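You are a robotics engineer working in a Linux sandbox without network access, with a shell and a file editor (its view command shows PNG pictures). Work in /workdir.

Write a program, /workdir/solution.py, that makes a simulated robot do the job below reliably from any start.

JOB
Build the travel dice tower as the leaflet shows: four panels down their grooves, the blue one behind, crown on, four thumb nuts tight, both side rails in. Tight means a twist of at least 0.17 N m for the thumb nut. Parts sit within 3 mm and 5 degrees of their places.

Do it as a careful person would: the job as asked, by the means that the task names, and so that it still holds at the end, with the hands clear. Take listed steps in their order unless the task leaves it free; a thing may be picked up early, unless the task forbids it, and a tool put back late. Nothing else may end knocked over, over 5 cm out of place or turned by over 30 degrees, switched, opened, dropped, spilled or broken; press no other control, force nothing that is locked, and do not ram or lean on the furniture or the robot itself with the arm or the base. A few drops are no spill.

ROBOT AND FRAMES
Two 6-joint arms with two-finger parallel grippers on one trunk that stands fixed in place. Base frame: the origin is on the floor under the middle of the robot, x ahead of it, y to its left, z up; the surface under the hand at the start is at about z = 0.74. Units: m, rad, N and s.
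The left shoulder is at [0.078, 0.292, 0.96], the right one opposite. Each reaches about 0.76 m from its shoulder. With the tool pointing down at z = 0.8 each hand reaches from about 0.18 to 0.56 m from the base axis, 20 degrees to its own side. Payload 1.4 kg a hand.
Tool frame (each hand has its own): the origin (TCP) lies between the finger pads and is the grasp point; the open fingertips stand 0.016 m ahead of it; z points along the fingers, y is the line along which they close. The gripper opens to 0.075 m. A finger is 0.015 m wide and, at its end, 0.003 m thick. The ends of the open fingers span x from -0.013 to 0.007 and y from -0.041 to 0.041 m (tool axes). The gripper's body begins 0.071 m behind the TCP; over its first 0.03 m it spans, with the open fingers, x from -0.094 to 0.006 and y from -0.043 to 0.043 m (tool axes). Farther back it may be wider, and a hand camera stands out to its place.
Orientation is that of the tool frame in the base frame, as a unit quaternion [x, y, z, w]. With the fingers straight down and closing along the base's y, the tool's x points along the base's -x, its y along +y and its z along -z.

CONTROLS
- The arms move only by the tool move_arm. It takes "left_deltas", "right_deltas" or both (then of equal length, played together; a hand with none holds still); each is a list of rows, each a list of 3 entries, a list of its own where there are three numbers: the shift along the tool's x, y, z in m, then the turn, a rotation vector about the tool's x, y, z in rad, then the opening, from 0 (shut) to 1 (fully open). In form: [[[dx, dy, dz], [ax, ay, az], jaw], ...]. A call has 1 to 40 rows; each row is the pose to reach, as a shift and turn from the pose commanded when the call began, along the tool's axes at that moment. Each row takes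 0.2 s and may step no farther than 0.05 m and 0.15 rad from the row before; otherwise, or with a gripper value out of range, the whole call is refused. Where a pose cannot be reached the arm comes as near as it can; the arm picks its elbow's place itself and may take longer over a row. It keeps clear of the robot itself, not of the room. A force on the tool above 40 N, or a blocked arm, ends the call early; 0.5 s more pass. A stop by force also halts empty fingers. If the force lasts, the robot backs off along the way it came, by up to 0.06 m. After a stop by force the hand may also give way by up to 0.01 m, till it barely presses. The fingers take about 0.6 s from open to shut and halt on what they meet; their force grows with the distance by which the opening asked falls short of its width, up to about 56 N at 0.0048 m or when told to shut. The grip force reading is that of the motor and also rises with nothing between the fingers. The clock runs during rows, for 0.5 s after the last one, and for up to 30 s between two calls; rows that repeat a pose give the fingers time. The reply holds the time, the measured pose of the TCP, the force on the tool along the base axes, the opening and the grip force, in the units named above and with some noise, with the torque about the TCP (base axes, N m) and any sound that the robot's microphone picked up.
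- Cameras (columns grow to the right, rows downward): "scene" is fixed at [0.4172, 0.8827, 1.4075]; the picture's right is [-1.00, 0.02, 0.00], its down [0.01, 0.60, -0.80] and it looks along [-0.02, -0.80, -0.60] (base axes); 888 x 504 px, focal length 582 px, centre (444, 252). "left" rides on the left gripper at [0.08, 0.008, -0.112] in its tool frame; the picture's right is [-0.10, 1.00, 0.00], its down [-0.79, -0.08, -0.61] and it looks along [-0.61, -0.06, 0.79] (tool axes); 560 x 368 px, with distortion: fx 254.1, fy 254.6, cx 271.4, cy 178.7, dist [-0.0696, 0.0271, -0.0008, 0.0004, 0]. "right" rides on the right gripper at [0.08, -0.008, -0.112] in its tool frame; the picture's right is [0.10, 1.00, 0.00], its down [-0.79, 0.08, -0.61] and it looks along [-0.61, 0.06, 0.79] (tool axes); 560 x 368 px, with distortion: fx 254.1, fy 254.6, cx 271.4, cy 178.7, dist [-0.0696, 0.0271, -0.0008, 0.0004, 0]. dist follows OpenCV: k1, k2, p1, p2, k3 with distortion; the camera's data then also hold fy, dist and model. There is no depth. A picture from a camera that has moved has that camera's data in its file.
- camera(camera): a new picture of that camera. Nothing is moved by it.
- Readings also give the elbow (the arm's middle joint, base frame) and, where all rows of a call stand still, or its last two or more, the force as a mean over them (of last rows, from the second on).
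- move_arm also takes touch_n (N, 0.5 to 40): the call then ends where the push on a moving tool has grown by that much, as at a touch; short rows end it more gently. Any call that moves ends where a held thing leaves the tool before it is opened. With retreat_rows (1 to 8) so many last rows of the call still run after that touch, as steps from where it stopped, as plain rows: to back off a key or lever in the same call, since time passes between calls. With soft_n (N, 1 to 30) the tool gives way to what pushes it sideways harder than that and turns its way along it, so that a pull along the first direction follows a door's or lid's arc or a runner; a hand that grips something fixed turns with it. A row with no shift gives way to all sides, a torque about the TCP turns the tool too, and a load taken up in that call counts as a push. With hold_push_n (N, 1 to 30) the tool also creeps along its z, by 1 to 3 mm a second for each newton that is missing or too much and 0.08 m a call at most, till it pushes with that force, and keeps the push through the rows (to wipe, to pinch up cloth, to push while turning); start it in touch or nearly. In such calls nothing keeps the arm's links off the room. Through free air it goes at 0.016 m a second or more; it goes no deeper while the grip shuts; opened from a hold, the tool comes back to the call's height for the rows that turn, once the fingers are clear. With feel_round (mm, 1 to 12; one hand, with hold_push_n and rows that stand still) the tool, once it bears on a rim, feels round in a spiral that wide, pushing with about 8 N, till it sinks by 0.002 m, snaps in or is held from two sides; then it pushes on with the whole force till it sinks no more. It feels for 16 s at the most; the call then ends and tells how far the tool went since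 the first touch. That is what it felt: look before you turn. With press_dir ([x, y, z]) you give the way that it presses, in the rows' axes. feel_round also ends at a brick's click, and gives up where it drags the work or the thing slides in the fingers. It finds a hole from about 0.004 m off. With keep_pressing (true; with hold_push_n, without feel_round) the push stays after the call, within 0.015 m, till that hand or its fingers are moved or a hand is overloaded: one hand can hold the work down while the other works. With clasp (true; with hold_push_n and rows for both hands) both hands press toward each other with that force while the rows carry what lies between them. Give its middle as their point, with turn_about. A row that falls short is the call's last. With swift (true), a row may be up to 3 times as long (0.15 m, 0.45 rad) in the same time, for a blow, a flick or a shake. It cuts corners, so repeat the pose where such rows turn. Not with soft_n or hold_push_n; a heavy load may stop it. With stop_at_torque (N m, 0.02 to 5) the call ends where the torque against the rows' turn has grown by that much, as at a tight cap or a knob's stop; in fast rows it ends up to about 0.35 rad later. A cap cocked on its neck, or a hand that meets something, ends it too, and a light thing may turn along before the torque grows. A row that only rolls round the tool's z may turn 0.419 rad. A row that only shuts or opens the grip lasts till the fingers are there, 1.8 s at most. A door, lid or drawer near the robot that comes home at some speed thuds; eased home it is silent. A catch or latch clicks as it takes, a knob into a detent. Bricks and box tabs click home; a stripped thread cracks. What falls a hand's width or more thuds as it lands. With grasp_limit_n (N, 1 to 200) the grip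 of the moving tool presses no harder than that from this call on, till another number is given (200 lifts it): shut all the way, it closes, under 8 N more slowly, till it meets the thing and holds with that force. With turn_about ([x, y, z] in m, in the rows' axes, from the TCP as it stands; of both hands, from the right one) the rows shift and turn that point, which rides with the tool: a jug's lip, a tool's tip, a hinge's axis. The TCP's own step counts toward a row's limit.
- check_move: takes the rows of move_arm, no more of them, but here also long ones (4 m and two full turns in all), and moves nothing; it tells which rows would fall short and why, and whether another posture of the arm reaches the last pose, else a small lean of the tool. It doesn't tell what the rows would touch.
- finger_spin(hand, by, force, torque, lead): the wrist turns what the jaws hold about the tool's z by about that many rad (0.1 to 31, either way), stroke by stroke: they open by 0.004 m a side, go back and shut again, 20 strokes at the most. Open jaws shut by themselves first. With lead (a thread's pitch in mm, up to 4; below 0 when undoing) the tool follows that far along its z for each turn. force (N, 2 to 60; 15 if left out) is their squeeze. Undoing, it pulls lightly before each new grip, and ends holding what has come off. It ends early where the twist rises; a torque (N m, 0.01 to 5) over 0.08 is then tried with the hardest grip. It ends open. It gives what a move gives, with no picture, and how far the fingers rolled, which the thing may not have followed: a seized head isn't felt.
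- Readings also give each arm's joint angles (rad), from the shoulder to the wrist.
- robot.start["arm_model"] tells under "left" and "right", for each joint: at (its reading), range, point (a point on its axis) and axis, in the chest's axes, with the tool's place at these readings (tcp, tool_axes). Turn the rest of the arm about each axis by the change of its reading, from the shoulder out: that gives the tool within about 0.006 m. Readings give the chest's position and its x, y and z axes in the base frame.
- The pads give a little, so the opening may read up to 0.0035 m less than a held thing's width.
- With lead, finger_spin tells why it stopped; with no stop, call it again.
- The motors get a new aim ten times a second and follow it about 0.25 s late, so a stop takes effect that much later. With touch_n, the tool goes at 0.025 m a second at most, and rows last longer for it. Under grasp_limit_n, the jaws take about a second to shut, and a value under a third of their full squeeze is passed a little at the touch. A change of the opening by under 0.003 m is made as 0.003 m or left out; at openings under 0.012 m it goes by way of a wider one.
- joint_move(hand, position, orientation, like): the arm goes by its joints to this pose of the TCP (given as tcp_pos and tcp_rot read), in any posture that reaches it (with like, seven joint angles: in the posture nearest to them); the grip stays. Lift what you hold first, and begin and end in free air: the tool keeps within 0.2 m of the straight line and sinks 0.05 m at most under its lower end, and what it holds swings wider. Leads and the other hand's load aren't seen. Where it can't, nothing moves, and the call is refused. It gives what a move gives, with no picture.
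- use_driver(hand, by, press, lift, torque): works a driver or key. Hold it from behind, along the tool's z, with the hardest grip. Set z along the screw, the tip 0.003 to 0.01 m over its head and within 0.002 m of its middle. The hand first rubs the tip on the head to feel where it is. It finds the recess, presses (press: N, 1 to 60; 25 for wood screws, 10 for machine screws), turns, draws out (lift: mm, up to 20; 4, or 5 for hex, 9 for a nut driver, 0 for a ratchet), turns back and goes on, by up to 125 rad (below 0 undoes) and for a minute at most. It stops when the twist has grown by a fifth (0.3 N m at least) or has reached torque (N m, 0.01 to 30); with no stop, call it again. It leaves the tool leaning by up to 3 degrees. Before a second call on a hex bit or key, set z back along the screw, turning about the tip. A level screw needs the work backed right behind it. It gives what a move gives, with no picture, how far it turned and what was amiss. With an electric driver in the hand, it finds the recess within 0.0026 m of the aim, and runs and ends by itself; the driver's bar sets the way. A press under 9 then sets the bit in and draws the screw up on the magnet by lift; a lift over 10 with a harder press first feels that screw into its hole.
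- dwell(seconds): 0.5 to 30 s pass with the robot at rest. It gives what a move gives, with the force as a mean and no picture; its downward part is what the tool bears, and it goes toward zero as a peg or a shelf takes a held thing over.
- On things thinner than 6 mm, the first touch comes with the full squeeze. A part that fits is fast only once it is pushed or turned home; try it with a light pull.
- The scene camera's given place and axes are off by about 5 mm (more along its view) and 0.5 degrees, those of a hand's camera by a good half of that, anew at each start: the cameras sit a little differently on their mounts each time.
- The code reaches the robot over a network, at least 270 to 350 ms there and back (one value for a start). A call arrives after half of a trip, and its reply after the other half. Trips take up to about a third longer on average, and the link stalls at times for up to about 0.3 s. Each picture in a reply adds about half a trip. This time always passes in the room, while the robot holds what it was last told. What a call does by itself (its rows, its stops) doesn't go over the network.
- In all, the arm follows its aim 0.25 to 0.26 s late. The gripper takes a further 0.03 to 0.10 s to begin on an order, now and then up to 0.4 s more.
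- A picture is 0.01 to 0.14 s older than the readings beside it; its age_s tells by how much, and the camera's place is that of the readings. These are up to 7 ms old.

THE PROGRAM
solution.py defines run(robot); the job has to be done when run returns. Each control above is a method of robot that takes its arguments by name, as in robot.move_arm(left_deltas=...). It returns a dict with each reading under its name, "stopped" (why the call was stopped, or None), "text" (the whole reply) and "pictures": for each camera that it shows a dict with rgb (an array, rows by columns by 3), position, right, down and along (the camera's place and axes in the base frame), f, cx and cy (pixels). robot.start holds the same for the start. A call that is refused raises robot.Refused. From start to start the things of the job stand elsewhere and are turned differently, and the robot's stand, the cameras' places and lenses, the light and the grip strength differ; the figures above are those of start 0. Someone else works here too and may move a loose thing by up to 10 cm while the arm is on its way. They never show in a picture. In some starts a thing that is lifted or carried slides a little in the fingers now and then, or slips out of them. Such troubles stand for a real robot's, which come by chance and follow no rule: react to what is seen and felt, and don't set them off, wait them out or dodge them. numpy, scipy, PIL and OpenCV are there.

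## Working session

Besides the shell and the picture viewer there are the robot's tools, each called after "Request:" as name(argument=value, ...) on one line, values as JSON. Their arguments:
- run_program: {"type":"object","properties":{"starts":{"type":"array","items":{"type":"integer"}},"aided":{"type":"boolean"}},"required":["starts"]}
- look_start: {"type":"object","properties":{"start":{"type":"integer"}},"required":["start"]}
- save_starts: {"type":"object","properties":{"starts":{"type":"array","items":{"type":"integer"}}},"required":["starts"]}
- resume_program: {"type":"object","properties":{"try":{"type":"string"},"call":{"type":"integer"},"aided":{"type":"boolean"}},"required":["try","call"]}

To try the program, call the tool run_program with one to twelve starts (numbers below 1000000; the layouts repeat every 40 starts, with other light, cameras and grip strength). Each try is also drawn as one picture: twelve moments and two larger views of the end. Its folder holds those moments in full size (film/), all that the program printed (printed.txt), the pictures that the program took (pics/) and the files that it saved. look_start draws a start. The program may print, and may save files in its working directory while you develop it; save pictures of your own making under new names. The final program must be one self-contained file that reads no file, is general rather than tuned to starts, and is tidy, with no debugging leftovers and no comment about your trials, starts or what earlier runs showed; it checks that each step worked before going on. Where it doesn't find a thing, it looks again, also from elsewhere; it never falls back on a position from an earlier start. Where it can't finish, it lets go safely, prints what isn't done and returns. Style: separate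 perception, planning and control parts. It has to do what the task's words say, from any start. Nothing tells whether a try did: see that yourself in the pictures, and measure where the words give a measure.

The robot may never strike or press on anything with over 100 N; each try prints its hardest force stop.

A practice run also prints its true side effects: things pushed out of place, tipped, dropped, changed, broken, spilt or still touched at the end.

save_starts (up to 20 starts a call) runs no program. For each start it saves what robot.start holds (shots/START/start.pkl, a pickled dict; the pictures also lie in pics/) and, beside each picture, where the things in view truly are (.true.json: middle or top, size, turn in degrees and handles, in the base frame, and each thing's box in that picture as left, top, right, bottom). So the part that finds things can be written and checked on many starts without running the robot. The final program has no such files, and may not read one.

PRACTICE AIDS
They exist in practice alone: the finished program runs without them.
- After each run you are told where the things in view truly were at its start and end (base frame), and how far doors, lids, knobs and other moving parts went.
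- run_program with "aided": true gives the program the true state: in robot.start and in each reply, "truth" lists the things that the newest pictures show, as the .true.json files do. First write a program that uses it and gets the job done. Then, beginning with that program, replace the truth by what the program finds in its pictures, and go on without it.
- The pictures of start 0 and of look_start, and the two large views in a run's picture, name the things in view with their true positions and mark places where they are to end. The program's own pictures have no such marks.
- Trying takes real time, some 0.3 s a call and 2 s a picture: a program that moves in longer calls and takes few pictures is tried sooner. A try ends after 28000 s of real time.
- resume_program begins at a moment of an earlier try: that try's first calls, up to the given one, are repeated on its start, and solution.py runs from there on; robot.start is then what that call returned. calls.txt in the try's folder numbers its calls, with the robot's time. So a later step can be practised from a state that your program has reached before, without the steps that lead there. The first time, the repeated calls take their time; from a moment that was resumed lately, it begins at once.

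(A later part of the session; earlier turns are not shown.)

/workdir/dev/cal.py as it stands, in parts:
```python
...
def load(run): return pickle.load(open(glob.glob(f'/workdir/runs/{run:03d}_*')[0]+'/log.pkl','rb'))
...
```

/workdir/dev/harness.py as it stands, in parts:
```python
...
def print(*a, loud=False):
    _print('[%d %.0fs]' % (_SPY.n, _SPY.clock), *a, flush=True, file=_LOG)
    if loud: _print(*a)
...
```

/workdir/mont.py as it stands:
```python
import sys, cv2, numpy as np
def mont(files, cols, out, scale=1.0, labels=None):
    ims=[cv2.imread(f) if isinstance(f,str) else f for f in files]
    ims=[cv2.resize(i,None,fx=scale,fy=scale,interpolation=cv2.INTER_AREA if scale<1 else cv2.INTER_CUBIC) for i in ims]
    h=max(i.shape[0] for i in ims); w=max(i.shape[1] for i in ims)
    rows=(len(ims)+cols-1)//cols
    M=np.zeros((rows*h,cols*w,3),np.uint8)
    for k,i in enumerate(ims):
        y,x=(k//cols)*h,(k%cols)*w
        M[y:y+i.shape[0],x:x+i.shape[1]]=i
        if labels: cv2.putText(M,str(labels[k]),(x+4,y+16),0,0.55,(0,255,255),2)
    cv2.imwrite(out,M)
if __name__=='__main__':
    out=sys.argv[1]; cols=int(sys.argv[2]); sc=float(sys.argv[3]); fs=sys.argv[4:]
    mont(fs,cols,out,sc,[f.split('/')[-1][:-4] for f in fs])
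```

```bash
cd /workdir && cat src/30_shapes.py src/40_vision.py
```

```text
# ---------------------------------------------------------------------- shapes

def box(x, y, z, T=None):
    """A box from its spans in mm, as (pose of its middle, half sizes)."""
    low, high = np.sort(np.array([x, y, z], float) * MM).T
    middle = pose(None, (low + high) / 2)
    return (middle if T is None else T @ middle), (high - low) / 2


class Solid:
    """A union of boxes."""

    def __init__(self, boxes):
        self.boxes = list(boxes)
        self.into = inv(np.array([b[0] for b in self.boxes]).reshape(-1, 4, 4))
        self.half = np.array([b[1] for b in self.boxes]).reshape(-1, 1, 3)

    def placed(self, T):
        return [(T @ middle, half) for middle, half in self.boxes]

    def distance(self, P):
        d = np.abs(apply(self.into, P.reshape(-1, 3))) - self.half
        d = np.linalg.norm(np.maximum(d, 0), axis=2) + np.minimum(d.max(2), 0)
        return d.min(0, initial=1.0).reshape(P.shape[:-1])

    def hides(self, eye, P):
        origin = apply(self.into, eye[None])
        way = apply(self.into, P) - origin
        way[np.abs(way) < 1e-9] = 1e-9
        half = self.half - 0.05 * MM
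        a, b = (-half - origin) / way, (half - origin) / way
        enter, leave = np.minimum(a, b).max(2), np.maximum(a, b).min(2)
        end = 1 - 0.4 * MM / np.linalg.norm(P - eye, axis=1)
        return ((enter < leave) & (enter < end) & (leave > 0)).any(0)


class Shape(Solid):
    """A solid with what a camera sees of it: points on its edges, and patches of known colour.

    Lines, rings and rods are in mm. `core` boxes hide things but show no edges of their own.
    """

    def __init__(self, boxes=(), core=(), lines=(), rings=(), rods=(), patches=(), step=3.0):
        super().__init__(list(boxes) + list(core))
        self.step, self.rods = step * MM, np.array(rods, float) * MM
        self.patches = [(colour, np.asarray(P, float) * MM, gain) for colour, P, gain in patches]
        edges = [self._box_edge(T, half, axis, u, v) for T, half in boxes
                 for axis in range(3) for u in (-1, 1) for v in (-1, 1)]
        for line in lines:
            line = np.array(line, float) * MM
            edges += [self._line(a, b) for a, b in zip(line, line[1:])]
        for x, y, z, radius in rings:
            t = np.linspace(0, 2 * math.pi, max(10, int(6 * radius / step)), endpoint=False)
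            edges.append((np.column_stack([x + radius * np.cos(t), y + radius * np.sin(t), z + 0 * t]) * MM,
                          np.column_stack([-np.sin(t), np.cos(t), 0 * t])))
        self.points, self.tangents = (np.vstack(a) for a in zip(*edges))
        self.corners = lattice(*zip(self.points.min(0), self.points.max(0)))
        self.middle = self.corners.mean(0)
        self.extent = self.corners[-1] - self.middle
        self.radius = np.linalg.norm(self.extent)

    def _line(self, a, b):
        length = np.linalg.norm(b - a)
        n = max(2, int(length / self.step))
        return a + np.outer((np.arange(n) + 0.5) / n, b - a), np.tile((b - a) / length, (n, 1))

    def _box_edge(self, T, half, axis, u, v):
        """One edge of a box, without the stretches where another box goes on flush."""
        i, j = (axis + 1) % 3, (axis + 2) % 3
        U, V, along = u * T[:3, i], v * T[:3, j], T[:3, axis] * half[axis]
        middle = T[:3, 3] + U * half[i] + V * half[j]
        P, D = self._line(middle - along, middle + along)
        beside, above, across = (self.distance(P + 0.2 * MM * d) < 0 for d in (U - V, V - U, U + V))
        real = ~(beside | above | across) | ((beside ^ above) & across)
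        return P[real], D[real]

    def edges(self, eye):
        """Edge points and their directions, with the rods' outlines as seen from the eye."""
        P, D = [self.points], [self.tangents]
        for x, y, radius, low, high in self.rods:
            toward = math.atan2(eye[1] - y, eye[0] - x)
            graze = math.acos(min(1, radius / max(math.hypot(eye[0] - x, eye[1] - y), 1e-6)))
            for a in (toward - graze, toward + graze):
                u, v = x + radius * math.cos(a), y + radius * math.sin(a)
                points, tangents = self._line(np.array([u, v, low]), np.array([u, v, high]))
                P.append(points)
                D.append(tangents)
        return np.vstack(P), np.vstack(D)


# The kit's measures in mm. Every part has its origin under its middle; the frame's x points to the felt.
TOWER_X, POST, POST_TOP, STUD_TOP, BASE_TOP, PANEL_TOP = -54.4, 45.0, 152.5, 172.5, 16.5, 152.0
SLOT_X, SLOT_Y, SLOT_FLOOR, STAND_TOP = 53.0, 45.1, 11.0, 26.0
PANEL_HALF, CROWN_HALF, CROWN_HEIGHT, CROWN_HOLE = 39.5, 59.0, 12.0, 31.0
NUT_RADIUS, NUT_HEIGHT, NUT_TRAVEL, RAIL_HALF, RAIL_HEIGHT, TRAY_FLOOR = 11.55, 15.0, 6.0, 48.0, 30.0, 6.0
STUDS = [(TOWER_X + u * POST, v * POST) for u in (-1, 1) for v in (-1, 1)]
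PANELS = ('yellow', 'red', 'blue', 'clear')
NUTS = ('nut 1', 'nut 2', 'nut 3', 'nut 4')
RAILS = ('rail 1', 'rail 2')
FITTINGS = ('crown',) + NUTS + RAILS
BASES = ('frame', 'stand', 'tray')
PANEL_HEIGHT = {'yellow': 102.0, 'red': 134.0, 'blue': 134.0, 'clear': 134.0}
PANEL_RAMP = {'yellow': 44.2, 'red': 107.5}


def mm_pose(x, y, z, degrees=0):
    return flat(x * MM, y * MM, z * MM, math.radians(degrees))


IN_STAND = {'yellow': mm_pose(-58, -30, 8) @ turn('x', 0.035), 'red': mm_pose(58, 55, 8) @ turn('x', 0.035),
            'blue': mm_pose(-58, 55, 8), 'clear': mm_pose(58, -30, 8)}
SEAT = {'yellow': mm_pose(TOWER_X + POST, 0, PANEL_TOP - 102, -90), 'red': mm_pose(TOWER_X - POST, 0, PANEL_TOP - 134, 90),
        'blue': mm_pose(TOWER_X, POST, PANEL_TOP - 134), 'clear': mm_pose(TOWER_X, -POST, PANEL_TOP - 134, 180),
        'crown': mm_pose(TOWER_X, 0, POST_TOP),
        **{name: mm_pose(x, y, POST_TOP + CROWN_HEIGHT) for name, (x, y) in zip(NUTS, STUDS)},
        **{name: mm_pose(SLOT_X, s * SLOT_Y, SLOT_FLOOR) for name, s in zip(RAILS, (-1, 1))}}
NUT_REST = mm_pose(TOWER_X + POST, 0, POST_TOP + CROWN_HEIGHT)


def span(low, high, count):
    return np.linspace(low, high, count)


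def frame_shape(fitted=()):
    """The frame; `fitted` holds boxes of parts that hide some of it."""
    top = (SLOT_FLOOR, BASE_TOP)
    boxes = [box((-120, 120), (-68.1, 68.1), (0, SLOT_FLOOR)), box((-120, 4.5), (-68.1, 68.1), top),
             box((101.5, 120), (-68.1, 68.1), top), box((4.5, 101.5), (-39.6, 39.6), top),
             box((4.5, 101.5), (50.7, 68.1), top), box((4.5, 101.5), (-50.7, -68.1), top),
             box((105.1, 114.8), (-49.8, 49.8), (BASE_TOP, 39.8)),
             box((-85, 0), (-33.3, 33.3), (-4, 0), mm_pose(-14.2, 0, 18.0) @ turn('y', 0.33))]
    for u, v in itertools.product((-1, 1), repeat=2):
        post = mm_pose(TOWER_X + u * POST, v * POST, 0)
        for x, y, z in [((-5, 10), (-5, 10), POST_TOP), ((-10, -5), (3, 10), POST_TOP),
                        ((3, 10), (-10, -5), POST_TOP), ((-10, -3), (-10, -3), POST_TOP)] + [((-3, 3), (-10, -5), 50)] * (u > 0):
            boxes.append(box(u * np.array(x), v * np.array(y), (BASE_TOP, z), post))
    felt = [(105.1, -38.1, 18.5), (-6.8, -38.1, 18.5), (-6.8, 38.1, 18.5), (105.1, 38.1, 18.5)]
    posts = np.vstack([lattice([x - 10.5, x + 10.5], [y + 5 * np.sign(y)], span(40, 150, 3)) for x, y in STUDS])
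    studs = [box((x - 2.1, x + 2.1), (y - 2.1, y + 2.1), (POST_TOP, STUD_TOP - 1)) for x, y in STUDS]
    return Shape(boxes, core=studs + list(fitted), lines=[felt], rings=[(x, y, STUD_TOP, 1.6) for x, y in STUDS],
                 rods=[(x, y, 3.05, POST_TOP + 2, STUD_TOP - 3) for x, y in STUDS],
                 patches=[('green', lattice(span(5, 98, 6), span(-31, 31, 5), [19]), 0.5),
                          ('green', lattice(span(5, 115, 6), [-52, 52], [19]), -0.3),
                          ('wood', posts, 0.05)])


def panel_boxes(name, T=None):
    T = np.eye(4) if T is None else T
    boxes = [box((-PANEL_HALF, PANEL_HALF), (-2.5, 2.5), (0, PANEL_HEIGHT[name]), T)]
    if name in PANEL_RAMP:
        boxes.append(box((-33, 33), (-53, 1), (-3.5, 0), T @ mm_pose(0, -2.5, PANEL_RAMP[name]) @ turn('x', 0.418)))
    return boxes


def panel_faces(name):
    return lattice(span(-33, 33, 5), [0], span(25, PANEL_HEIGHT[name] - 4, 6))


def panel_shape(name):
    return Shape(panel_boxes(name), patches=[(name, panel_faces(name), 0.3)] * (name != 'clear'), step=2.5)


def stand_shape(filled=()):
    """The stand; while it is looked for, with the coloured panels that it holds."""
    boxes, patches = [box((-115, 115), (-85, 85), (0, STAND_TOP))], []
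    for name in filled:
        boxes += panel_boxes(name, IN_STAND[name])
        patches.append((name, apply(IN_STAND[name], panel_faces(name) * MM) / MM, 0.25))
    slots = [apply(IN_STAND[name], np.array([(-40.5, y, 18), (40.5, y, 18)]) * MM) / MM
             for name in PANELS for y in (-3.2, 3.2)]
    return Shape(boxes, lines=slots, patches=patches)


def tray_shape():
    wall = (TRAY_FLOOR, 13)
    boxes = [box((-140, 140), (-107.5, 107.5), (0, TRAY_FLOOR))]
    for s in (-1, 1):
        boxes += [box((s * 140, s * 134), (-107.5, 107.5), wall), box((-134, 134), (s * 107.5, s * 101.5), wall)]

    def rim(x, y, z):
        return np.vstack([lattice(span(-x, x, 7), [-y, y], [z]), lattice([-x, x], span(-y, y, 6), [z])])
    return Shape(boxes, patches=[('wood', rim(124, 91, 6.5), -0.4), ('plain', rim(152, 120, 0.5), -0.4)], step=4)


def crown_shape():
    o, i, z = CROWN_HALF, CROWN_HOLE, (0, CROWN_HEIGHT)
    boxes = [box((s * o, s * i), (-o, o), z) for s in (-1, 1)] + [box((-i, i), (s * o, s * i), z) for s in (-1, 1)]
    top = lattice(span(-52, 52, 8), span(-52, 52, 8), [CROWN_HEIGHT - 2])
    return Shape(boxes, rings=[(u * POST, v * POST, CROWN_HEIGHT, 3.4) for u in (-1, 1) for v in (-1, 1)],
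                 patches=[('brown', top[np.abs(top[:, :2]).max(1) > 35], 0.2)], step=2.5)


def nut_shape():
    core = [box((-10.9, 10.9), (-2.9, 2.9), (3.3, NUT_HEIGHT - 0.1), turn('z', k * math.pi / 6)) for k in range(6)]
    core += [box((-6.2, 6.2), (-2.6, 2.6), (0.1, 3.3), turn('z', k * math.pi / 4)) for k in range(4)]
    t = np.arange(8) * math.pi / 4

    def ring(radius, z):
        return np.column_stack([radius * np.cos(t), radius * np.sin(t), np.full(8, z)])
    return Shape(core=core, rings=[(0, 0, NUT_HEIGHT, NUT_RADIUS), (0, 0, NUT_HEIGHT, 3.1), (0, 0, 3.2, NUT_RADIUS), (0, 0, 0, 7)],
                 rods=[(0, 0, NUT_RADIUS, 4, NUT_HEIGHT - 1)], step=1.5,
                 patches=[('brass', np.vstack([ring(7, 13), ring(7, 8)]), 0.6), ('brass', ring(22, 0), -0.2)])


def rail_shape():
    faces = lattice(span(-44, 44, 6), [0], [10, 18, 26])
    ends = lattice([-53, 53], [-2, 2], [10, 18, 26])
    return Shape([box((-RAIL_HALF, RAIL_HALF), (-5, 5), (0, RAIL_HEIGHT))], step=2,
                 patches=[('brown', faces, 0.4), ('brown', ends, -0.12)])


def finger_shape():
    """The outline of the fully open fingers as the hand's own camera sees it."""
    lines = [[(-14.7, 37.5, 5), (-37.55, 37.5, -30)], [(4.89, 38.37, 16), (4.89, 39.57, 16)],
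             [(4.89, 41.57, 11), (6, 44.35, -10), (6, 47.22, -18), (8, 53.42, -38)]]
    return Shape(lines=[np.array(line) * (1, s, 1) for line in lines for s in (-1, 1)], step=1)


def gripper_boxes(opening, T):
    """Boxes that hide what lies behind a gripper from the other hand's camera."""
    half = opening / MM / 2
    boxes = [box((-96, 10), (-48, 48), (-68, -210), T), box((10, 115), (-25, 25), (-92, -150), T)]
    for s in (-1, 1):
        for x, out, z in [((-14, 7), 6, (0, 17)), ((-26, 7), 10, (-16, 0)), ((-42, 9), 18, (-38, -16)), ((-60, 11), 30, (-68, -38))]:
            boxes.append(box(x, (s * (half - 0.5), s * (half + out)), z, T))
    return boxes


def gripper_hulls(opening):
    """Corners of convex pieces that cover the gripper in its own camera's picture."""
    tip = [(5, 0, 16), (5, 4, 16), (-10, 0, 13), (-15, 0, 5), (6, 8, -12), (-26, 0, -12)]
    root = [(6, 8, -12), (-26, 0, -12), (-55, 0, -56), (10, 0, -64), (10, 30, -64), (8, 17, -38)]
    fingers = [(np.array(piece) + (0, opening / MM / 2, 0)) * (1, s, 1) for piece in (tip, root) for s in (-1, 1)]
    return [P * MM for P in fingers + [lattice([-94, -30, 12], [-60, 0, 60], [-62, -100])]]


# ======================================================================
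# Perception
# ======================================================================

COLOURS = {  # from the logarithms of red, green and blue, with the fingers taken as grey
    'green': lambda r, g, b: ramp(g - r, 0.2, 0.4) * ramp(g - b, 0.0, 0.12),
    'blue': lambda r, g, b: ramp(b - r, 0.15, 0.4) * ramp(b - g, 0.1, 0.25),
    'red': lambda r, g, b: ramp(r - g, 0.25, 0.5) * ramp(b - g, -0.22, -0.08),
    'yellow': lambda r, g, b: ramp(1.9 * g - b - 0.9 * r, 0.25, 0.5) * ramp(r - g, -0.1, 0.05),
    'brass': lambda r, g, b: ramp(1.9 * g - b - 0.9 * r, 0.3, 0.55) * ramp(g - b, 0.45, 0.7) * ramp(r - g, -0.1, 0.05),
    'wood': lambda r, g, b: ramp(r - b, 0.24, 0.4) * ramp(r - g, 0.07, 0.14),
    'brown': lambda r, g, b: ramp(r - g, 0.06, 0.13),
    'plain': lambda r, g, b: 1 - COLOURS['wood'](r, g, b),
}


class View:
    """A hand camera's picture, with its lens and the part of it that the gripper leaves free."""

    def __init__(self, hand, picture):
        self.hand, self.rgb = hand, np.asarray(picture['rgb'], np.float32) / 255
        self.height, self.width = self.rgb.shape[:2]
        self.focal = np.array([picture['f'], picture.get('fy', picture['f'])], float)
        self.centre = np.array([picture['cx'], picture['cy']], float) - 0.5
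        self.dist = np.array(picture.get('dist', np.zeros(5)), float)
        u, _, vt = np.linalg.svd(np.column_stack([picture['right'], picture['down'], picture['along']]))
        self.read_pose = pose(u @ vt, picture['position'])
        self.glare = ramp(cv2.blur(self.rgb.max(2), (3, 3)), 0.8, 0.88)
        self.rgb *= 0.42 / max(float(np.median(self.rgb[:self.height // 2])), 0.02)
        self.tone = np.sqrt(self.rgb)
        self.free = np.ones((self.height, self.width), np.uint8)
        self.white = np.zeros(3, np.float32)
        self.cache = {}

    def mask_gripper(self, tool, opening):
        """Leaves out the gripper (tool: its pose in the camera) and takes its grey as white."""
        covered = np.zeros_like(self.free)
        for P in gripper_hulls(opening):
            uv = np.clip(self.project(apply(tool, P)), -2000, 2000)
            cv2.fillConvexPoly(covered, cv2.convexHull(np.rint(uv).astype(np.int32)), 1)
        self.free = 1 - cv2.dilate(covered, np.ones((5, 5), np.uint8))
        logs = np.log(self.rgb[cv2.erode(covered, np.ones((15, 15), np.uint8)) > 0] + 0.02)
        self.white = np.median(logs - logs.mean(1, keepdims=True), 0)
        self.cache = {}

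    def project(self, P):
        depth = np.maximum(P[..., 2], 1e-3)
        x, y = P[..., 0] / depth, P[..., 1] / depth
        k1, k2, p1, p2, k3 = self.dist
        r2 = np.minimum(x * x + y * y, 4.0)
        g = 1 + r2 * (k1 + r2 * (k2 + r2 * k3))
        return np.stack([x * g + 2 * p1 * x * y + p2 * (r2 + 2 * x * x),
                         y * g + p1 * (r2 + 2 * y * y) + 2 * p2 * x * y], -1) * self.focal + self.centre

    def sample(self, image, uv, layer=None):
        """The image's values at these pixels; 0 off the picture and on the gripper."""
        u, v = np.rint(uv[..., 0]), np.rint(uv[..., 1])
        inside = (u > 2) & (u < self.width - 3) & (v > 2) & (v < self.height - 3)
        u, v = np.where(inside, u, 0).astype(int), np.where(inside, v, 0).astype(int)
        return (image[v, u] if layer is None else image[layer, v, u]) * (inside & (self.free[v, u] > 0))

    def shows(self, P):
        """Whether points (in the camera) fall on the free part of the picture."""
        return (self.sample(self.free, self.project(P)) > 0) & (P[..., 2] > 0.02)

    def colour(self, name):
        if name not in self.cache:
            logs = np.log(cv2.GaussianBlur(self.rgb, (0, 0), 0.8) + 0.02) - self.white
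            self.cache[name] = COLOURS[name](*cv2.split(logs))
        return self.cache[name]

    def edge_layers(self, blur):
        """How much edge there is near each pixel, for each of twelve directions."""
        if 'edges' not in self.cache:
            tone = cv2.GaussianBlur(self.tone, (0, 0), 0.8)
            grey = tone.mean(2, keepdims=True)
            tone = np.concatenate([grey * 3 ** 0.5, 2 * (tone - grey)], 2)
            gx, gy = cv2.Sobel(tone, -1, 1, 0, scale=0.125), cv2.Sobel(tone, -1, 0, 1, scale=0.125)
            a, b = (gx * gx - gy * gy).sum(2), 2 * (gx * gy).sum(2)
            power, angle = np.hypot(a, b), np.arctan2(b, a)
            power = power / (power + 0.045 ** 2) * self.free
            self.cache['edges'] = [power * np.exp(3 * (np.cos(angle - k * math.pi / 6) - 1)) for k in range(12)]
        if blur not in self.cache:
            wide = int(4 * blur + 6) | 1
            self.cache[blur] = np.stack([cv2.GaussianBlur(e, (0, 0), blur) - cv2.blur(cv2.blur(e, (wide, wide)), (wide, wide))
                                         for e in self.cache['edges']]) * np.float32(1.5 + blur)
        return self.cache[blur]

    def nearest_edges(self, uv, normal, reach):
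        """For each point: the offset (px) along its normal to the likeliest edge, and that edge's weight."""
        s = np.arange(-2 * reach - 2, 2 * reach + 3) * 0.5
        along = np.column_stack([normal[:, 1], -normal[:, 0]])
        profile = 0
        for t in (-1.2, 0, 1.2):
            X = (uv[:, None] + s[:, None] * normal[:, None] + t * along[:, None]).astype(np.float32)
            profile = profile + cv2.remap(self.tone, X[..., 0], X[..., 1], cv2.INTER_CUBIC, borderMode=cv2.BORDER_REPLICATE) / 3
        step = profile[:, 2:] - profile[:, :-2]
        grey = step.mean(2, keepdims=True)
        m = np.sqrt(3 * grey[..., 0] ** 2 + 4 * ((step - grey) ** 2).sum(2))
        inner, s = m[:, 1:-1], s[2:-2]
        peak = (inner >= m[:, :-2]) & (inner > m[:, 2:]) & (inner > 0.02)
        rank = np.where(peak, np.sqrt(inner) * np.exp(-0.5 * (s / (0.6 * reach)) ** 2), 0)
        i, k = np.arange(len(uv)), rank.argmax(1)
        a, b, c = m[i, k], m[i, k + 1], m[i, k + 2]
        offset = s[k] + 0.25 * np.clip((a - c) / np.minimum(a - 2 * b + c, -1e-6), -1, 1)
        return offset, np.where(rank[i, k] > 0, np.minimum(b / 0.1, 1.0), 0)


class Fit:
    """Fits one shape to one view. Poses are the shape's in the camera; `others` may hide it."""

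    def __init__(self, view, shape, others, rng):
        self.view, self.shape, self.others, self.rng = view, shape, others, rng

    def unhidden(self, C, P, inner=False):
        """With `inner`, a point inside the shape stands for the surface in front of it."""
        seen = ~self.shape.hides(inv(C)[:3, 3], P) | (inner and self.shape.distance(P) < 0)
        seen[seen] = ~self.others.hides(np.zeros(3), apply(C, P[seen]))
        return seen

    def outline(self, C):
        """The visible edge points with their directions, pixels, normals and weights."""
        P, D = self.shape.edges(inv(C)[:3, 3])
        Pc = apply(C, P)
        uv = self.view.project(Pc)
        tangent = self.view.project(apply(C, P + self.shape.step * D)) - uv
        length = np.linalg.norm(tangent, axis=1)
        seen = self.view.shows(Pc) & (length > 0.3)
        seen[seen] = self.unhidden(C, P[seen])
        normal = tangent[seen, ::-1] * (-1, 1) / length[seen, None]
        return P[seen], D[seen], uv[seen], normal, np.minimum(1, length[seen] / 2.5)

    def colour_scores(self, C, poses):
        score = np.zeros(len(poses))
        for colour, P, gain in self.shape.patches:
            P = P[self.unhidden(C, P, True)]
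            if len(P):
                score += gain * self.view.sample(self.view.colour(colour), self.view.project(apply(poses, P))).mean(1)
        return score

    def scores(self, C, poses, blur, count):
        """How well each pose explains the picture, going by what is visible at the pose C."""
        P, D = self.shape.edges(inv(C)[:3, 3])
        pick = self.rng.permutation(len(P))[:4 * count]
        pick = pick[self.unhidden(C, P[pick])][:count]
        if len(pick) < 8:
            return np.zeros(len(poses))
        uv = self.view.project(apply(poses, P[pick]))
        tangent = self.view.project(apply(poses, P[pick] + MM * D[pick])) - uv
        layer = np.rint(np.arctan2(tangent[..., 0], -tangent[..., 1]) * 12 / math.pi).astype(int) % 12
        weight = np.linalg.norm(tangent, axis=2)
        edges = (self.view.sample(self.view.edge_layers(blur), uv, layer) * weight).sum(1) / (weight.sum(1) + 1e-9)
        return edges + self.colour_scores(C, poses)

    def search(self, C, cov, blurs, count=200):
        """A cross-entropy search round the pose C, whose twist has this covariance."""
        mean, spread, stiff = np.zeros(6), cov, np.linalg.inv(cov)
        centre = pose(None, self.shape.middle)
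        to_centre = adjoint(inv(centre))

        def posed(x):
            return C @ centre @ twist(to_centre @ x) @ inv(centre)
        for blur in blurs:
            X = mean + self.rng.standard_normal((count, 6)) @ np.linalg.cholesky(spread).T
            score = self.scores(posed(mean), np.array([posed(x) for x in X]), blur, 200) - 0.002 * (X @ stiff * X).sum(1)
            best = X[np.argsort(-score)[:count // 10]]
            spread = 0.7 * (best - mean).T @ (best - mean) / len(best) + 0.15 * spread
            mean = best[:len(best) // 2].mean(0)
        return posed(mean)

    def refine(self, C, expected, cov, reaches=(3, 2, 2)):
        """Robust least squares on the edges, from C and held loosely to the expected pose."""
        stiff = 0.1 * np.linalg.inv(cov)
        for reach in reaches:
            P, _, uv, normal, share = self.outline(C)
            if len(P) < 12:
                return None
            offset, weight = self.view.nearest_edges(uv, normal, reach)
            Pc = apply(C, P)
            G = np.column_stack([((self.view.project(Pc + 1e-5 * C[:3, k]) - uv) * normal).sum(1) for k in range(3)]) / 1e-5
            J, x, home = np.hstack([G, np.cross(P, G)]), np.zeros(6), untwist(inv(C) @ expected)
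            for _ in range(6):
                W = share * weight / (1 + ((offset - J @ x) / (0.2 * reach + 0.1)) ** 2) ** 2
                H = J.T @ (J * W[:, None])
                x = np.linalg.solve(H + stiff, J.T @ (W * offset) + stiff @ home)
            C = C @ twist(x)
        rest = offset - J @ x
        matched = share * (np.abs(rest) < 0.7) * ramp(weight, 0.15, 0.4)
        return Sighting(C, H, J.T @ (W * rest), matched.sum() / share.sum(), share.sum(), self.colour_share(C))

    def colour_share(self, C):
        """How much of the shape's own colour, or glare, shows where it should (1 if that is not in view)."""
        view, values = self.view, []
        for colour, P, gain in self.shape.patches:
            P = apply(C, P[self.unhidden(C, P, True)])
            uv = view.project(P[view.shows(P)])
            if gain > 0:
                values += list(np.maximum(view.sample(view.colour(colour), uv), 0.8 * view.sample(view.glare, uv)))
        return float(np.mean(values)) if len(values) > 2 else 1.0

    def best(self, C, cov, tries=2):
        """The best fit near an expected pose."""
        corners = self.shape.corners[apply(C, self.shape.corners)[:, 2] > 0.03]
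        if not len(corners):
            return None
        uv = self.view.project(apply(C, corners))
        moves = [self.view.project(apply(C @ twist(0.01 * x), corners)) - uv for x in np.linalg.cholesky(cov).T]
        doubt = 100 * np.median(np.linalg.norm(moves, axis=(0, 2)))
        blurs = [b for b in (6, 6, 4, 4, 2.5, 2.5, 1.5, 1.5) if b < max(2.6, 0.8 * doubt)]
        starts = [C] + [self.search(C, 1.5 * cov, blurs) for _ in range(tries if doubt > 1.0 else 0)]
        found = [s for s in (self.refine(start, C, cov) for start in starts) if s]
        return max(found, key=Sighting.merit, default=None)


class Sighting:
    """A fitted pose with the edges' information about it and how well the shape matched."""

    def __init__(self, C, information, gradient, matched, size, colour):
        self.C, self.information, self.gradient = C, information, gradient
        self.matched, self.size, self.colour = matched, size, colour

    def merit(self):
        return self.matched * self.size / (self.size + 10) * (0.5 + 0.5 * self.colour)
```

```bash
cd /workdir && awk '/===== fit the rail 1/,0' runs/026_start68/log.txt | cut -c1-190 | head -150
```

```text
[604 1499s] ===== fit the rail 1
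[606 1505s]   see r tray True (0.81 n334 c1.0 s1) moved 0.0 0.0 0.3s
[606 1505s]   see r rail 1 True (0.66 n115 c1.0 s2) moved 0.4 0.1 0.2s
[611 1515s] gripped rail 1 0.0091 [ 0.0017 -0.0012  0.0019  0.0031 -0.0027  0.0018]
[613 1517s]   see r rail 1 True (0.82 n91 c1.0 s4) moved 2.4 0.9 0.3s
[617 1535s]   see r frame True (0.67 n493 c1.0 s13) moved 0.6 0.2 0.5s
[617 1535s]   see r rail 1 True (0.85 n91 c1.0 s4) moved 0.2 0.3 0.0s
[618 1535s]   see l crown True (0.66 n292 c1.0 s3) moved 0.2 0.0 0.3s
[618 1535s]   see l frame True (0.55 n638 c0.8 s2) moved 0.0 0.0 0.2s
[618 1535s] watch [47.5919  0.8799 31.1769  0.0609  0.004   0.0011] doubt 0.65
[620 1539s]   see r frame True (0.67 n443 c1.0 s3) moved 0.1 0.0 0.4s
[620 1539s]   see r rail 1 True (0.77 n71 c1.0 s2) moved 0.1 0.1 0.0s
[621 1539s]   see l crown True (0.70 n292 c1.0 s3) moved 0.1 0.0 0.0s
[621 1539s]   see l frame True (0.58 n595 c0.8 s1) moved 0.0 0.0 0.1s
[621 1539s] watch [44.7165  2.1429  8.4309  0.0639  0.001  -0.0068] doubt 0.58
[624 1548s] steer [46.   -0.   -5.8   0.06] -> [45.693  -0.1997 -6.4595  0.0648  0.0007  0.0002] [0.1, -1.0, 0.1]
[625 1552s] steer [ 48   0 -10] -> [45.8651  0.4314 -8.6135  0.013  -0.0024  0.0015] [-0.7, -0.5, 1.9]
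[628 1556s]   see l crown True (0.69 n291 c1.0 s1) moved 0.2 0.0 0.3s
[628 1556s]   see l frame True (0.53 n610 c0.7 s1) moved 0.2 0.1 0.2s
[628 1556s]   see l rail 1 True (0.50 n38 c1.0 s2) moved 0.7 0.1 0.0s
[629 1556s]   see r frame True (0.61 n588 c1.0 s3) moved 0.2 0.0 0.4s
[629 1556s]   see r rail 1 True (0.82 n79 c1.0 s6) moved 1.1 0.3 0.2s
[629 1556s] seated [ 0.0003  0.0006 -0.0004 -0.0018  0.0024  0.005 ] 0.0005663003231148332
[629 1556s] ===== fit the rail 2
[631 1564s]   see r tray True (0.73 n343 c1.0 s3) moved 0.1 0.0 0.3s
[631 1564s]   see r rail 2 True (0.66 n110 c1.0 s12) moved 0.6 0.1 0.0s
[635 1572s] gripped rail 2 0.0091 [-0.0005  0.0003  0.0008 -0.0019 -0.0009  0.0056]
[637 1574s]   see r rail 2 False (0.44 n75 c0.5 s0) (0.52 n75 c0.5 s9) (0.51 n75 c0.5 s9) moved 0.0 0.0 0.8s
[640 1584s]   see r frame True (0.63 n488 c1.0 s0) moved 0.1 0.0 0.4s
[640 1584s]   see r rail 2 True (0.76 n75 c0.8 s2) moved 1.1 0.8 0.2s
[641 1584s]   see l crown True (0.58 n277 c0.8 s8) moved 0.3 0.0 0.3s
[641 1584s]   see l frame False (0.40 n726 c0.3 s10) moved 0.0 0.0 0.1s
[641 1584s]   see l rail 2 True (0.72 n46 c1.0 s3) moved 0.4 0.2 0.0s
[641 1584s] watch [48.2188 -1.0721 32.6792  0.052   0.0026 -0.0051] doubt 0.95
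[643 1588s]   see r frame True (0.59 n444 c1.0 s9) moved 0.2 0.0 0.4s
[643 1588s]   see r rail 2 True (0.65 n66 c1.0 s1) moved 0.2 0.1 0.0s
[644 1588s]   see l crown True (0.59 n279 c0.8 s2) moved 0.1 0.0 0.0s
[644 1588s]   see l frame False (0.45 n654 c0.5 s9) moved 0.0 0.0 0.2s
[644 1588s]   see l rail 2 True (0.70 n45 c1.0 s2) moved 0.1 0.0 0.0s
[644 1588s] watch [45.1755  1.9059  8.8958  0.0643 -0.001  -0.0126] doubt 0.85
[646 1596s] steer [46.   -0.   -5.8   0.06] -> [46.012  -0.0837 -4.6711  0.0623  0.0041  0.0015] [0.3, -0.1, 1.1]
[647 1600s] steer [ 48   0 -10] -> [44.8298  0.2114 -2.5858  0.022  -0.0002  0.0074] [-1.1, -3.1, 6.5]
[648 1603s] steer [46.   -0.   -5.8   0.06] -> [46.3958  0.1845 -5.0462  0.0594  0.0038  0.0047] [-3.7, -0.7, 0.6]
[649 1606s] steer [ 48   0 -10] -> [44.958   0.3655 -2.8789  0.0205 -0.0008  0.0119] [-0.4, -2.8, 5.0]
[650 1610s] steer [46.   -0.   -5.8   0.06] -> [45.8495 -0.3725 -5.3221  0.0632  0.0017  0.0029] [-1.1, -0.1, 1.3]
[651 1614s] steer [ 48   0 -10] -> [45.9234 -0.686  -4.1786  0.0173  0.0001  0.0152] [-0.4, -1.3, 5.0]
[652 1616s] fit the rail 2: the rail 2 did not go in
[654 1619s]   see l crown True (0.68 n329 c1.0 s4) moved 0.6 0.2 0.3s
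[654 1619s]   see l frame False (0.50 n503 c0.6 s7) moved 0.0 0.0 0.1s
[657 1627s]   see r frame True (0.64 n461 c1.0 s2) moved 0.4 0.1 0.4s
[657 1627s]   see r rail 2 True (0.67 n75 c1.0 s2) moved 0.1 0.1 0.0s
[658 1627s]   see l crown False (0.49 n349 c0.7 s7) (0.50 n349 c0.7 s8) moved 0.0 0.0 0.5s
[658 1627s]   see l frame False (0.39 n597 c0.4 s1) (0.39 n567 c0.4 s4) moved 0.0 0.0 0.9s
[658 1627s]   see l rail 2 True (0.60 n62 c1.0 s3) moved 0.1 0.1 0.1s
[658 1627s] watch [46.5108  1.7325 34.1677  0.0619  0.0083 -0.002 ] doubt 0.75
[660 1632s]   see r frame True (0.63 n450 c1.0 s2) moved 0.2 0.1 0.4s
[660 1632s]   see r rail 2 True (0.60 n64 c1.0 s1) moved 0.1 0.1 0.0s
[661 1632s]   see l crown True (0.52 n342 c0.6 s3) moved 0.1 0.0 0.3s
[661 1632s]   see l frame False (0.40 n444 c0.3 s10) moved 0.0 0.0 0.1s
[661 1632s]   see l rail 2 True (0.61 n44 c1.0 s2) moved 0.1 0.1 0.0s
[661 1632s] watch [45.6291 -0.0715  7.3118  0.0645 -0.0002 -0.0018] doubt 0.68
[664 1642s] steer [46.   -0.   -5.8   0.06] -> [46.0333  0.1085 -4.5652  0.0562 -0.0018 -0.0029] [-1.3, -2.3, 4.6]
[665 1646s] steer [ 48   0 -10] -> [45.8383 -0.0153 -3.9458  0.0187  0.0014  0.0108] [-2.4, -4.8, 7.1]
[666 1649s] steer [46.   -0.   -5.8   0.06] -> [46.2347 -0.178  -4.3968  0.0557  0.0007  0.0012] [-1.5, -1.0, 3.5]
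[667 1653s] steer [ 48   0 -10] -> [46.7211 -0.1495 -4.388   0.0183 -0.0036  0.0076] [-1.4, -2.6, 6.5]
[668 1656s] steer [46.   -0.   -5.8   0.06] -> [47.3034  0.7665 -4.3043  0.0553  0.0041 -0.0003] [-3.8, -1.9, 4.0]
[669 1660s] steer [ 48   0 -10] -> [46.6096 -0.7002 -4.2465  0.014  -0.0074  0.0115] [-0.3, -3.5, 4.3]
[670 1662s] fit the rail 2: the rail 2 did not go in
[672 1664s]   see l crown True (0.70 n327 c1.0 s6) moved 0.2 0.2 0.3s
[672 1664s]   see l frame False (0.44 n473 c0.5 s4) moved 0.0 0.0 0.1s
[675 1672s]   see r frame True (0.65 n460 c1.0 s1) moved 0.3 0.1 0.4s
[675 1672s]   see r rail 2 True (0.72 n74 c1.0 s0) moved 0.1 0.0 0.0s
[676 1672s]   see l crown False (0.47 n297 c0.6 s11) (0.46 n296 c0.6 s13) moved 0.0 0.0 0.6s
[676 1672s]   see l frame False (0.50 n673 c0.6 s4) (0.49 n675 c0.6 s5) moved 0.0 0.0 0.9s
[676 1672s]   see l rail 2 True (0.44 n61 c1.0 s2) (0.67 n62 c1.0 s21) moved 0.7 0.4 0.3s
[676 1672s] watch [45.5145 -0.0007 32.2917  0.073   0.0059 -0.006 ] doubt 0.62
[678 1677s]   see r frame True (0.61 n453 c1.0 s10) moved 0.4 0.2 0.4s
[678 1677s]   see r rail 2 True (0.66 n64 c1.0 s1) moved 0.0 0.0 0.0s
[679 1677s]   see l crown False (0.47 n297 c0.5 s10) (0.47 n298 c0.5 s6) moved 0.0 0.0 0.6s
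[679 1677s]   see l frame True (0.51 n566 c0.7 s4) moved 0.1 0.1 0.4s
[679 1677s]   see l rail 2 True (0.61 n59 c1.0 s2) moved 0.2 0.0 0.0s
[679 1677s] watch [45.6676 -0.4119  7.4683  0.06    0.0042  0.0052] doubt 0.54
[682 1688s] steer [46.   -0.   -5.8   0.06] -> [46.4343 -0.3987 -4.0425  0.0569  0.0001  0.0002] [-0.7, -1.2, 3.7]
[683 1691s] steer [ 48   0 -10] -> [46.6689  0.1485 -4.1981  0.0165 -0.0034  0.0012] [-0.8, -2.9, 5.1]
[684 1695s] steer [46.   -0.   -5.8   0.06] -> [46.6227  0.2016 -4.2641  0.0544 -0.0031 -0.0068] [-0.3, -0.8, 2.6]
[685 1698s] steer [ 48   0 -10] -> [46.6171 -0.4336 -4.1071  0.011  -0.0035  0.0002] [-1.8, -4.8, 7.1]
[688 1702s]   see l crown False (0.44 n293 c0.5 s2) moved 0.0 0.0 0.3s
[688 1702s]   see l frame True (0.53 n539 c0.6 s5) moved 0.8 0.4 0.4s
[688 1702s]   see l rail 2 True (0.56 n72 c1.0 s9) moved 3.3 0.3 0.1s
[689 1702s]   see r frame True (0.67 n497 c1.0 s7) moved 0.5 0.0 0.4s
[689 1702s]   see r rail 2 True (0.69 n136 c1.0 s6) moved 0.6 0.4 0.2s
[689 1702s] seated [-0.0004 -0.      0.0037 -0.0062  0.0109 -3.139 ] 0.0005328952697268848
[691 1708s]   see r frame True (0.74 n581 c1.0 s2) moved 0.1 0.0 0.4s
[691 1708s]   see r rail 2 True (0.70 n130 c1.0 s3) moved 0.2 0.2 0.0s
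[696 1718s] gripped rail 2 0.0091 [ 0.0007  0.0004  0.0005 -0.0025  0.0056  0.0012]
[700 1726s]   see l crown False (0.45 n292 c0.5 s5) moved 0.0 0.0 0.2s
[700 1726s]   see l frame False (0.50 n606 c0.7 s2) moved 0.0 0.0 0.4s
[700 1726s]   see l rail 2 True (0.72 n71 c1.0 s9) moved 1.8 0.3 0.1s
[701 1726s]   see r frame True (0.62 n510 c0.9 s6) moved 0.0 0.1 0.4s
[701 1726s]   see r rail 2 True (0.77 n90 c1.0 s4) moved 0.7 0.3 0.1s
[701 1726s] seated [-0.0002  0.0001  0.0011 -0.0176  0.0191 -3.1372] 0.0005344356315613133
[701 1726s] ===== clear the hands
[707 1745s] ALL DONE
```

```bash
cd /workdir && cat dev/off.py | head -60; cat dev/seat.py; cat show.py
```

```text
# offline helpers: exec this file
import glob as _g, sys, pickle, time, os
for _f in sorted(_g.glob('/workdir/src/*.py')): exec(compile(open(_f).read(),_f,'exec'))
sys.path[:0]=['/workdir','/workdir/dev']
from mont import mont
np.set_printoptions(precision=3,suppress=True,linewidth=190)
def draw(view, items, sc=2, crop=None, gamma=0.7):
    im=(255*np.clip(view.rgb[:,:,::-1]*1.1,0,1)**gamma).astype(np.uint8)
    im[(cv2.dilate(view.free,np.ones((3,3),np.uint8))-view.free)>0]=(255,200,0)
    im=cv2.resize(im,None,fx=sc,fy=sc,interpolation=cv2.INTER_CUBIC)
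    for uv,col in items:
        for u,v in (uv+0.5)*sc-0.5:
            if abs(u)<9999 and abs(v)<9999: cv2.circle(im,(int(round(u*16)),int(round(v*16))),11,col,-1,cv2.LINE_AA,4)
    if crop: im=im[crop[1]*sc:crop[3]*sc,crop[0]*sc:crop[2]*sc]
    return np.ascontiguousarray(im[::-1,::-1])
def marks(w,view,name,C=None,shape=None):
    f=w.fitter(view,name,shape); P,D,uv,n,sh=f.outline(w.expect(view.hand,name)[0] if C is None else C)
    if not len(P): return []
    off,wt=view.nearest_edges(uv,n,2); g=(abs(off)<0.7)&(wt>0)
    return [(uv[g],(0,255,0)),(uv[~g],(0,0,255))]
def overlay(w,view,names=None,**kw): return draw(view,[m for n in (names or w.known()) for m in marks(w,view,n)],**kw)
def start_of(s): return pickle.load(open(f'/workdir/shots/{s}/start.pkl','rb'))
def snap(run,n):
    """World and view as they were at picture call n of a run dir (glob)."""
    d=_g.glob('/workdir/runs/'+run)[0]; S=pickle.load(open(d+'/p%04d.pkl'%n,'rb')); w=World(start_of(0))
    w.charted=True; w.x,w.P,w.q,w.opening,w.mount,w.table_edge=S['x'],S['P'],S['q'],S['opening'],S['mount'],S['edge']
    for k,(p,T) in S['things'].items(): w.things[k].parent,w.things[k].T=p,T
    pic=dict(S['e']['pic'],rgb=cv2.imread(d+'/p%04d.png'%n)[:,:,::-1])
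    return w,w.view(S['e']['kw']['camera'],pic)
def at_call(run,pic,n):
    """World of picture call `pic` with the arms as read after call n."""
    w,v=snap(run,pic); d=_g.glob('/workdir/runs/'+run)[0]
    e=[e for e in pickle.load(open(d+'/calls.pkl','rb')) if e['n']==n][0]['r']
    for h in SIDE: w.q[h]=np.delete(e[h+'_joint angles'],2); w.opening[h]=e[h+'_grip_width']
    return w
def nearest(w,hand,but=()):
    B=hand_balls(w.opening[hand]); P,r=arm_balls(w.chain(hand,w.q[hand]),B); lab=['arm%d'%i for i in range(9)]+[str((b*1e3).round().astype(int)) for b in B]
    for n in w.known():
        if w.root(n)!=hand and n not in but:
            g=w.things[n].shape.distance(apply(inv(w.pose(n)),P))-r
            if g.min()<0.02: print('  ',n,'%.1f'%(g.min()*1e3),lab[g.argmin()])
    g=surroundings(w).distance(P)-r; print('   fixed %.1f'%(g.min()*1e3),lab[g.argmin()])
import pickle,sys,re,glob,numpy as np
N={'yellow':'short yellow panel','red':'tall red panel','blue':'blue panel','clear':'clear panel','crown':'square crown'}
for r in sorted(sum((glob.glob('/workdir/runs/'+a) for a in sys.argv[1:]),[])):
    L={e['n']:e for e in pickle.load(open(r+'/calls.pkl','rb'))}; out=''; cur=None
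    for l in open(r+'/log.txt'):
        m=re.search(r'===== fit the (\w+)',l)
        if m: cur=m[1]
        m=re.match(r'\[(\d+) \d+s\] steer \[ *39.5 .* -> \[(.*?)\]',l)
        if m: last=float(m[2].split()[2])
        m=re.match(r'\[(\d+) \d+s\] seated \[(.*?)\]',l)
        if m and cur in N and cur!='crown':
            t=[x for k in (int(m[1]),int(m[1])-1) for x in L[k]['r'].get('truth') or [] if x['name']==N[cur]]
            out+=' %s[%.1f] %.1f/%s'%(cur[0],last+(102.5 if cur=='yellow' else 134.5),float(m[2].split()[2])*1e3,round(t[0]['centre'][2]*1e3-(841 if cur=='yellow' else 825)) if t else '?')
    print(r[-11:],out)
# show.py RUNGLOB n1 n2 .. [sc=1] [cols=3] [names=a,b] [raw] [fit] [crop=x0,y0,x1,y1] : overlays of the believed world on picture calls
exec(open('/workdir/dev/off.py').read())
a=dict(x.split('=',1) for x in sys.argv[2:] if '=' in x); ims=[]; ns=[int(x) for x in sys.argv[2:] if x.isdigit()]
if not ns: ns=[int(f[-8:-4]) for f in sorted(_g.glob('/workdir/runs/'+sys.argv[1]+'/p[0-9]*.png'))]
for n in ns:
    w,v=snap(sys.argv[1],n); names=[k.replace('_',' ') for k in a['names'].split(',')] if 'names' in a else w.known()
    if 'fit' in sys.argv:
        for k in names: print(n,k,w.recognise(v,k,SHOVED))
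    crop=tuple(map(int,a['crop'].split(','))) if 'crop' in a else None
    ims.append(draw(v,[] if 'raw' in sys.argv else [m for k in names for m in marks(w,v,k)],int(a.get('sc',1)),crop))
mont(ims,int(a.get('cols',3)),'/workdir/v/m.png',float(a.get('z',1)),ns)
```

```bash
cd /workdir && cat > dev/tr.py <<'E'
# tr.py RUNGLOB substring from to : truth of things over calls (only on change)
import pickle,sys,glob,numpy as np
r=glob.glob('/workdir/runs/'+sys.argv[1])[0]; last={}
for e in pickle.load(open(r+'/calls.pkl','rb')):
    if int(sys.argv[3])<=e['n']<=int(sys.argv[4]):
        for x in e['r'].get('truth') or []:
            if any(s in x['name'] for s in sys.argv[2].split(',')):
                v=(tuple(x['centre']),x.get('yaw'),x.get('tilt'))
                if last.get(x['name'])!=v: print(e['n'],x['name'],v); last[x['name']]=v
E
python dev/tr.py 026_start68 rail,frame 620 710 | head -70; python show.py 026_start68 688 689 691 701 sc=2 cols=2 z=0.7 names=frame,rail_2
```

```text
620 tower frame ((0.289, -0.013, 0.827), -88.0, 0)
620 side rail ((0.248, -0.067, 0.785), 92.0, 3)
620 side rail ((0.308, -0.275, 0.761), -84.0, 0)
621 side rail ((0.248, -0.067, 0.785), 92.0, 3)
621 side rail ((0.308, -0.275, 0.761), -84.0, 0)
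622 side rail ((0.244, -0.068, 0.78), 93.0, 2)
622 side rail ((0.308, -0.275, 0.761), -84.0, 0)
623 side rail ((0.245, -0.067, 0.781), 93.0, 3)
623 side rail ((0.308, -0.275, 0.761), -84.0, 0)
624 side rail ((0.245, -0.068, 0.771), 93.0, 3)
624 side rail ((0.308, -0.275, 0.761), -84.0, 0)
625 side rail ((0.246, -0.067, 0.766), 93.0, 0)
625 side rail ((0.308, -0.275, 0.761), -84.0, 0)
626 side rail ((0.246, -0.067, 0.766), 93.0, 0)
626 side rail ((0.308, -0.275, 0.761), -84.0, 0)
627 side rail ((0.246, -0.067, 0.766), 93.0, 0)
627 side rail ((0.308, -0.275, 0.761), -84.0, 0)
628 side rail ((0.246, -0.067, 0.766), 93.0, 0)
628 side rail ((0.308, -0.275, 0.761), -84.0, 0)
629 side rail ((0.246, -0.067, 0.766), 93.0, 0)
629 side rail ((0.308, -0.275, 0.761), -84.0, 0)
630 side rail ((0.246, -0.067, 0.766), 93.0, 0)
630 side rail ((0.308, -0.275, 0.761), -84.0, 0)
631 side rail ((0.246, -0.067, 0.766), 93.0, 0)
631 side rail ((0.308, -0.275, 0.761), -84.0, 0)
632 side rail ((0.246, -0.067, 0.766), 93.0, 0)
632 side rail ((0.308, -0.275, 0.761), -84.0, 0)
633 side rail ((0.246, -0.067, 0.766), 93.0, 0)
633 side rail ((0.308, -0.275, 0.761), -84.0, 0)
634 side rail ((0.246, -0.067, 0.766), 93.0, 0)
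634 side rail ((0.308, -0.275, 0.761), -84.0, 0)
635 side rail ((0.246, -0.067, 0.766), 93.0, 0)
635 side rail ((0.307, -0.275, 0.761), -84.0, 0)
636 side rail ((0.246, -0.067, 0.766), 93.0, 0)
636 side rail ((0.306, -0.275, 0.794), -84.0, 0)
637 side rail ((0.246, -0.067, 0.766), 93.0, 0)
637 side rail ((0.306, -0.275, 0.794), -84.0, 0)
638 side rail ((0.246, -0.067, 0.766), 93.0, 0)
638 side rail ((0.334, -0.065, 0.806), -88.0, 3)
639 side rail ((0.246, -0.067, 0.766), 93.0, 0)
639 side rail ((0.334, -0.065, 0.806), -88.0, 3)
640 side rail ((0.246, -0.067, 0.766), 93.0, 0)
640 side rail ((0.334, -0.065, 0.806), -88.0, 3)
641 side rail ((0.246, -0.067, 0.766), 93.0, 0)
641 side rail ((0.334, -0.065, 0.806), -88.0, 3)
642 side rail ((0.246, -0.067, 0.766), 93.0, 0)
642 side rail ((0.337, -0.061, 0.783), -88.0, 4)
643 side rail ((0.246, -0.067, 0.766), 93.0, 0)
643 side rail ((0.337, -0.061, 0.783), -88.0, 4)
644 side rail ((0.246, -0.067, 0.766), 93.0, 0)
644 side rail ((0.337, -0.061, 0.783), -88.0, 4)
645 side rail ((0.246, -0.067, 0.766), 93.0, 0)
645 side rail ((0.335, -0.061, 0.776), -88.0, 4)
646 side rail ((0.246, -0.067, 0.766), 93.0, 0)
646 side rail ((0.335, -0.061, 0.77), -88.0, 4)
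647 side rail ((0.246, -0.067, 0.766), 93.0, 0)
647 side rail ((0.336, -0.06, 0.771), -88.0, 2)
648 side rail ((0.246, -0.067, 0.766), 93.0, 0)
648 side rail ((0.335, -0.061, 0.77), -88.0, 4)
649 side rail ((0.246, -0.067, 0.766), 93.0, 0)
649 side rail ((0.336, -0.06, 0.771), -88.0, 3)
650 side rail ((0.246, -0.067, 0.766), 93.0, 0)
650 side rail ((0.335, -0.062, 0.77), -88.0, 5)
651 side rail ((0.246, -0.067, 0.766), 93.0, 0)
651 side rail ((0.335, -0.061, 0.77), -88.0, 4)
652 side rail ((0.246, -0.067, 0.766), 93.0, 0)
652 side rail ((0.332, -0.062, 0.781), -88.0, 4)
653 side rail ((0.246, -0.067, 0.766), 93.0, 0)
653 side rail ((0.333, -0.062, 0.781), -88.0, 4)
654 side rail ((0.246, -0.067, 0.766), 93.0, 0)Exception ignored on flushing sys.stdout:
BrokenPipeError: [Errno 32] Broken pipe
```

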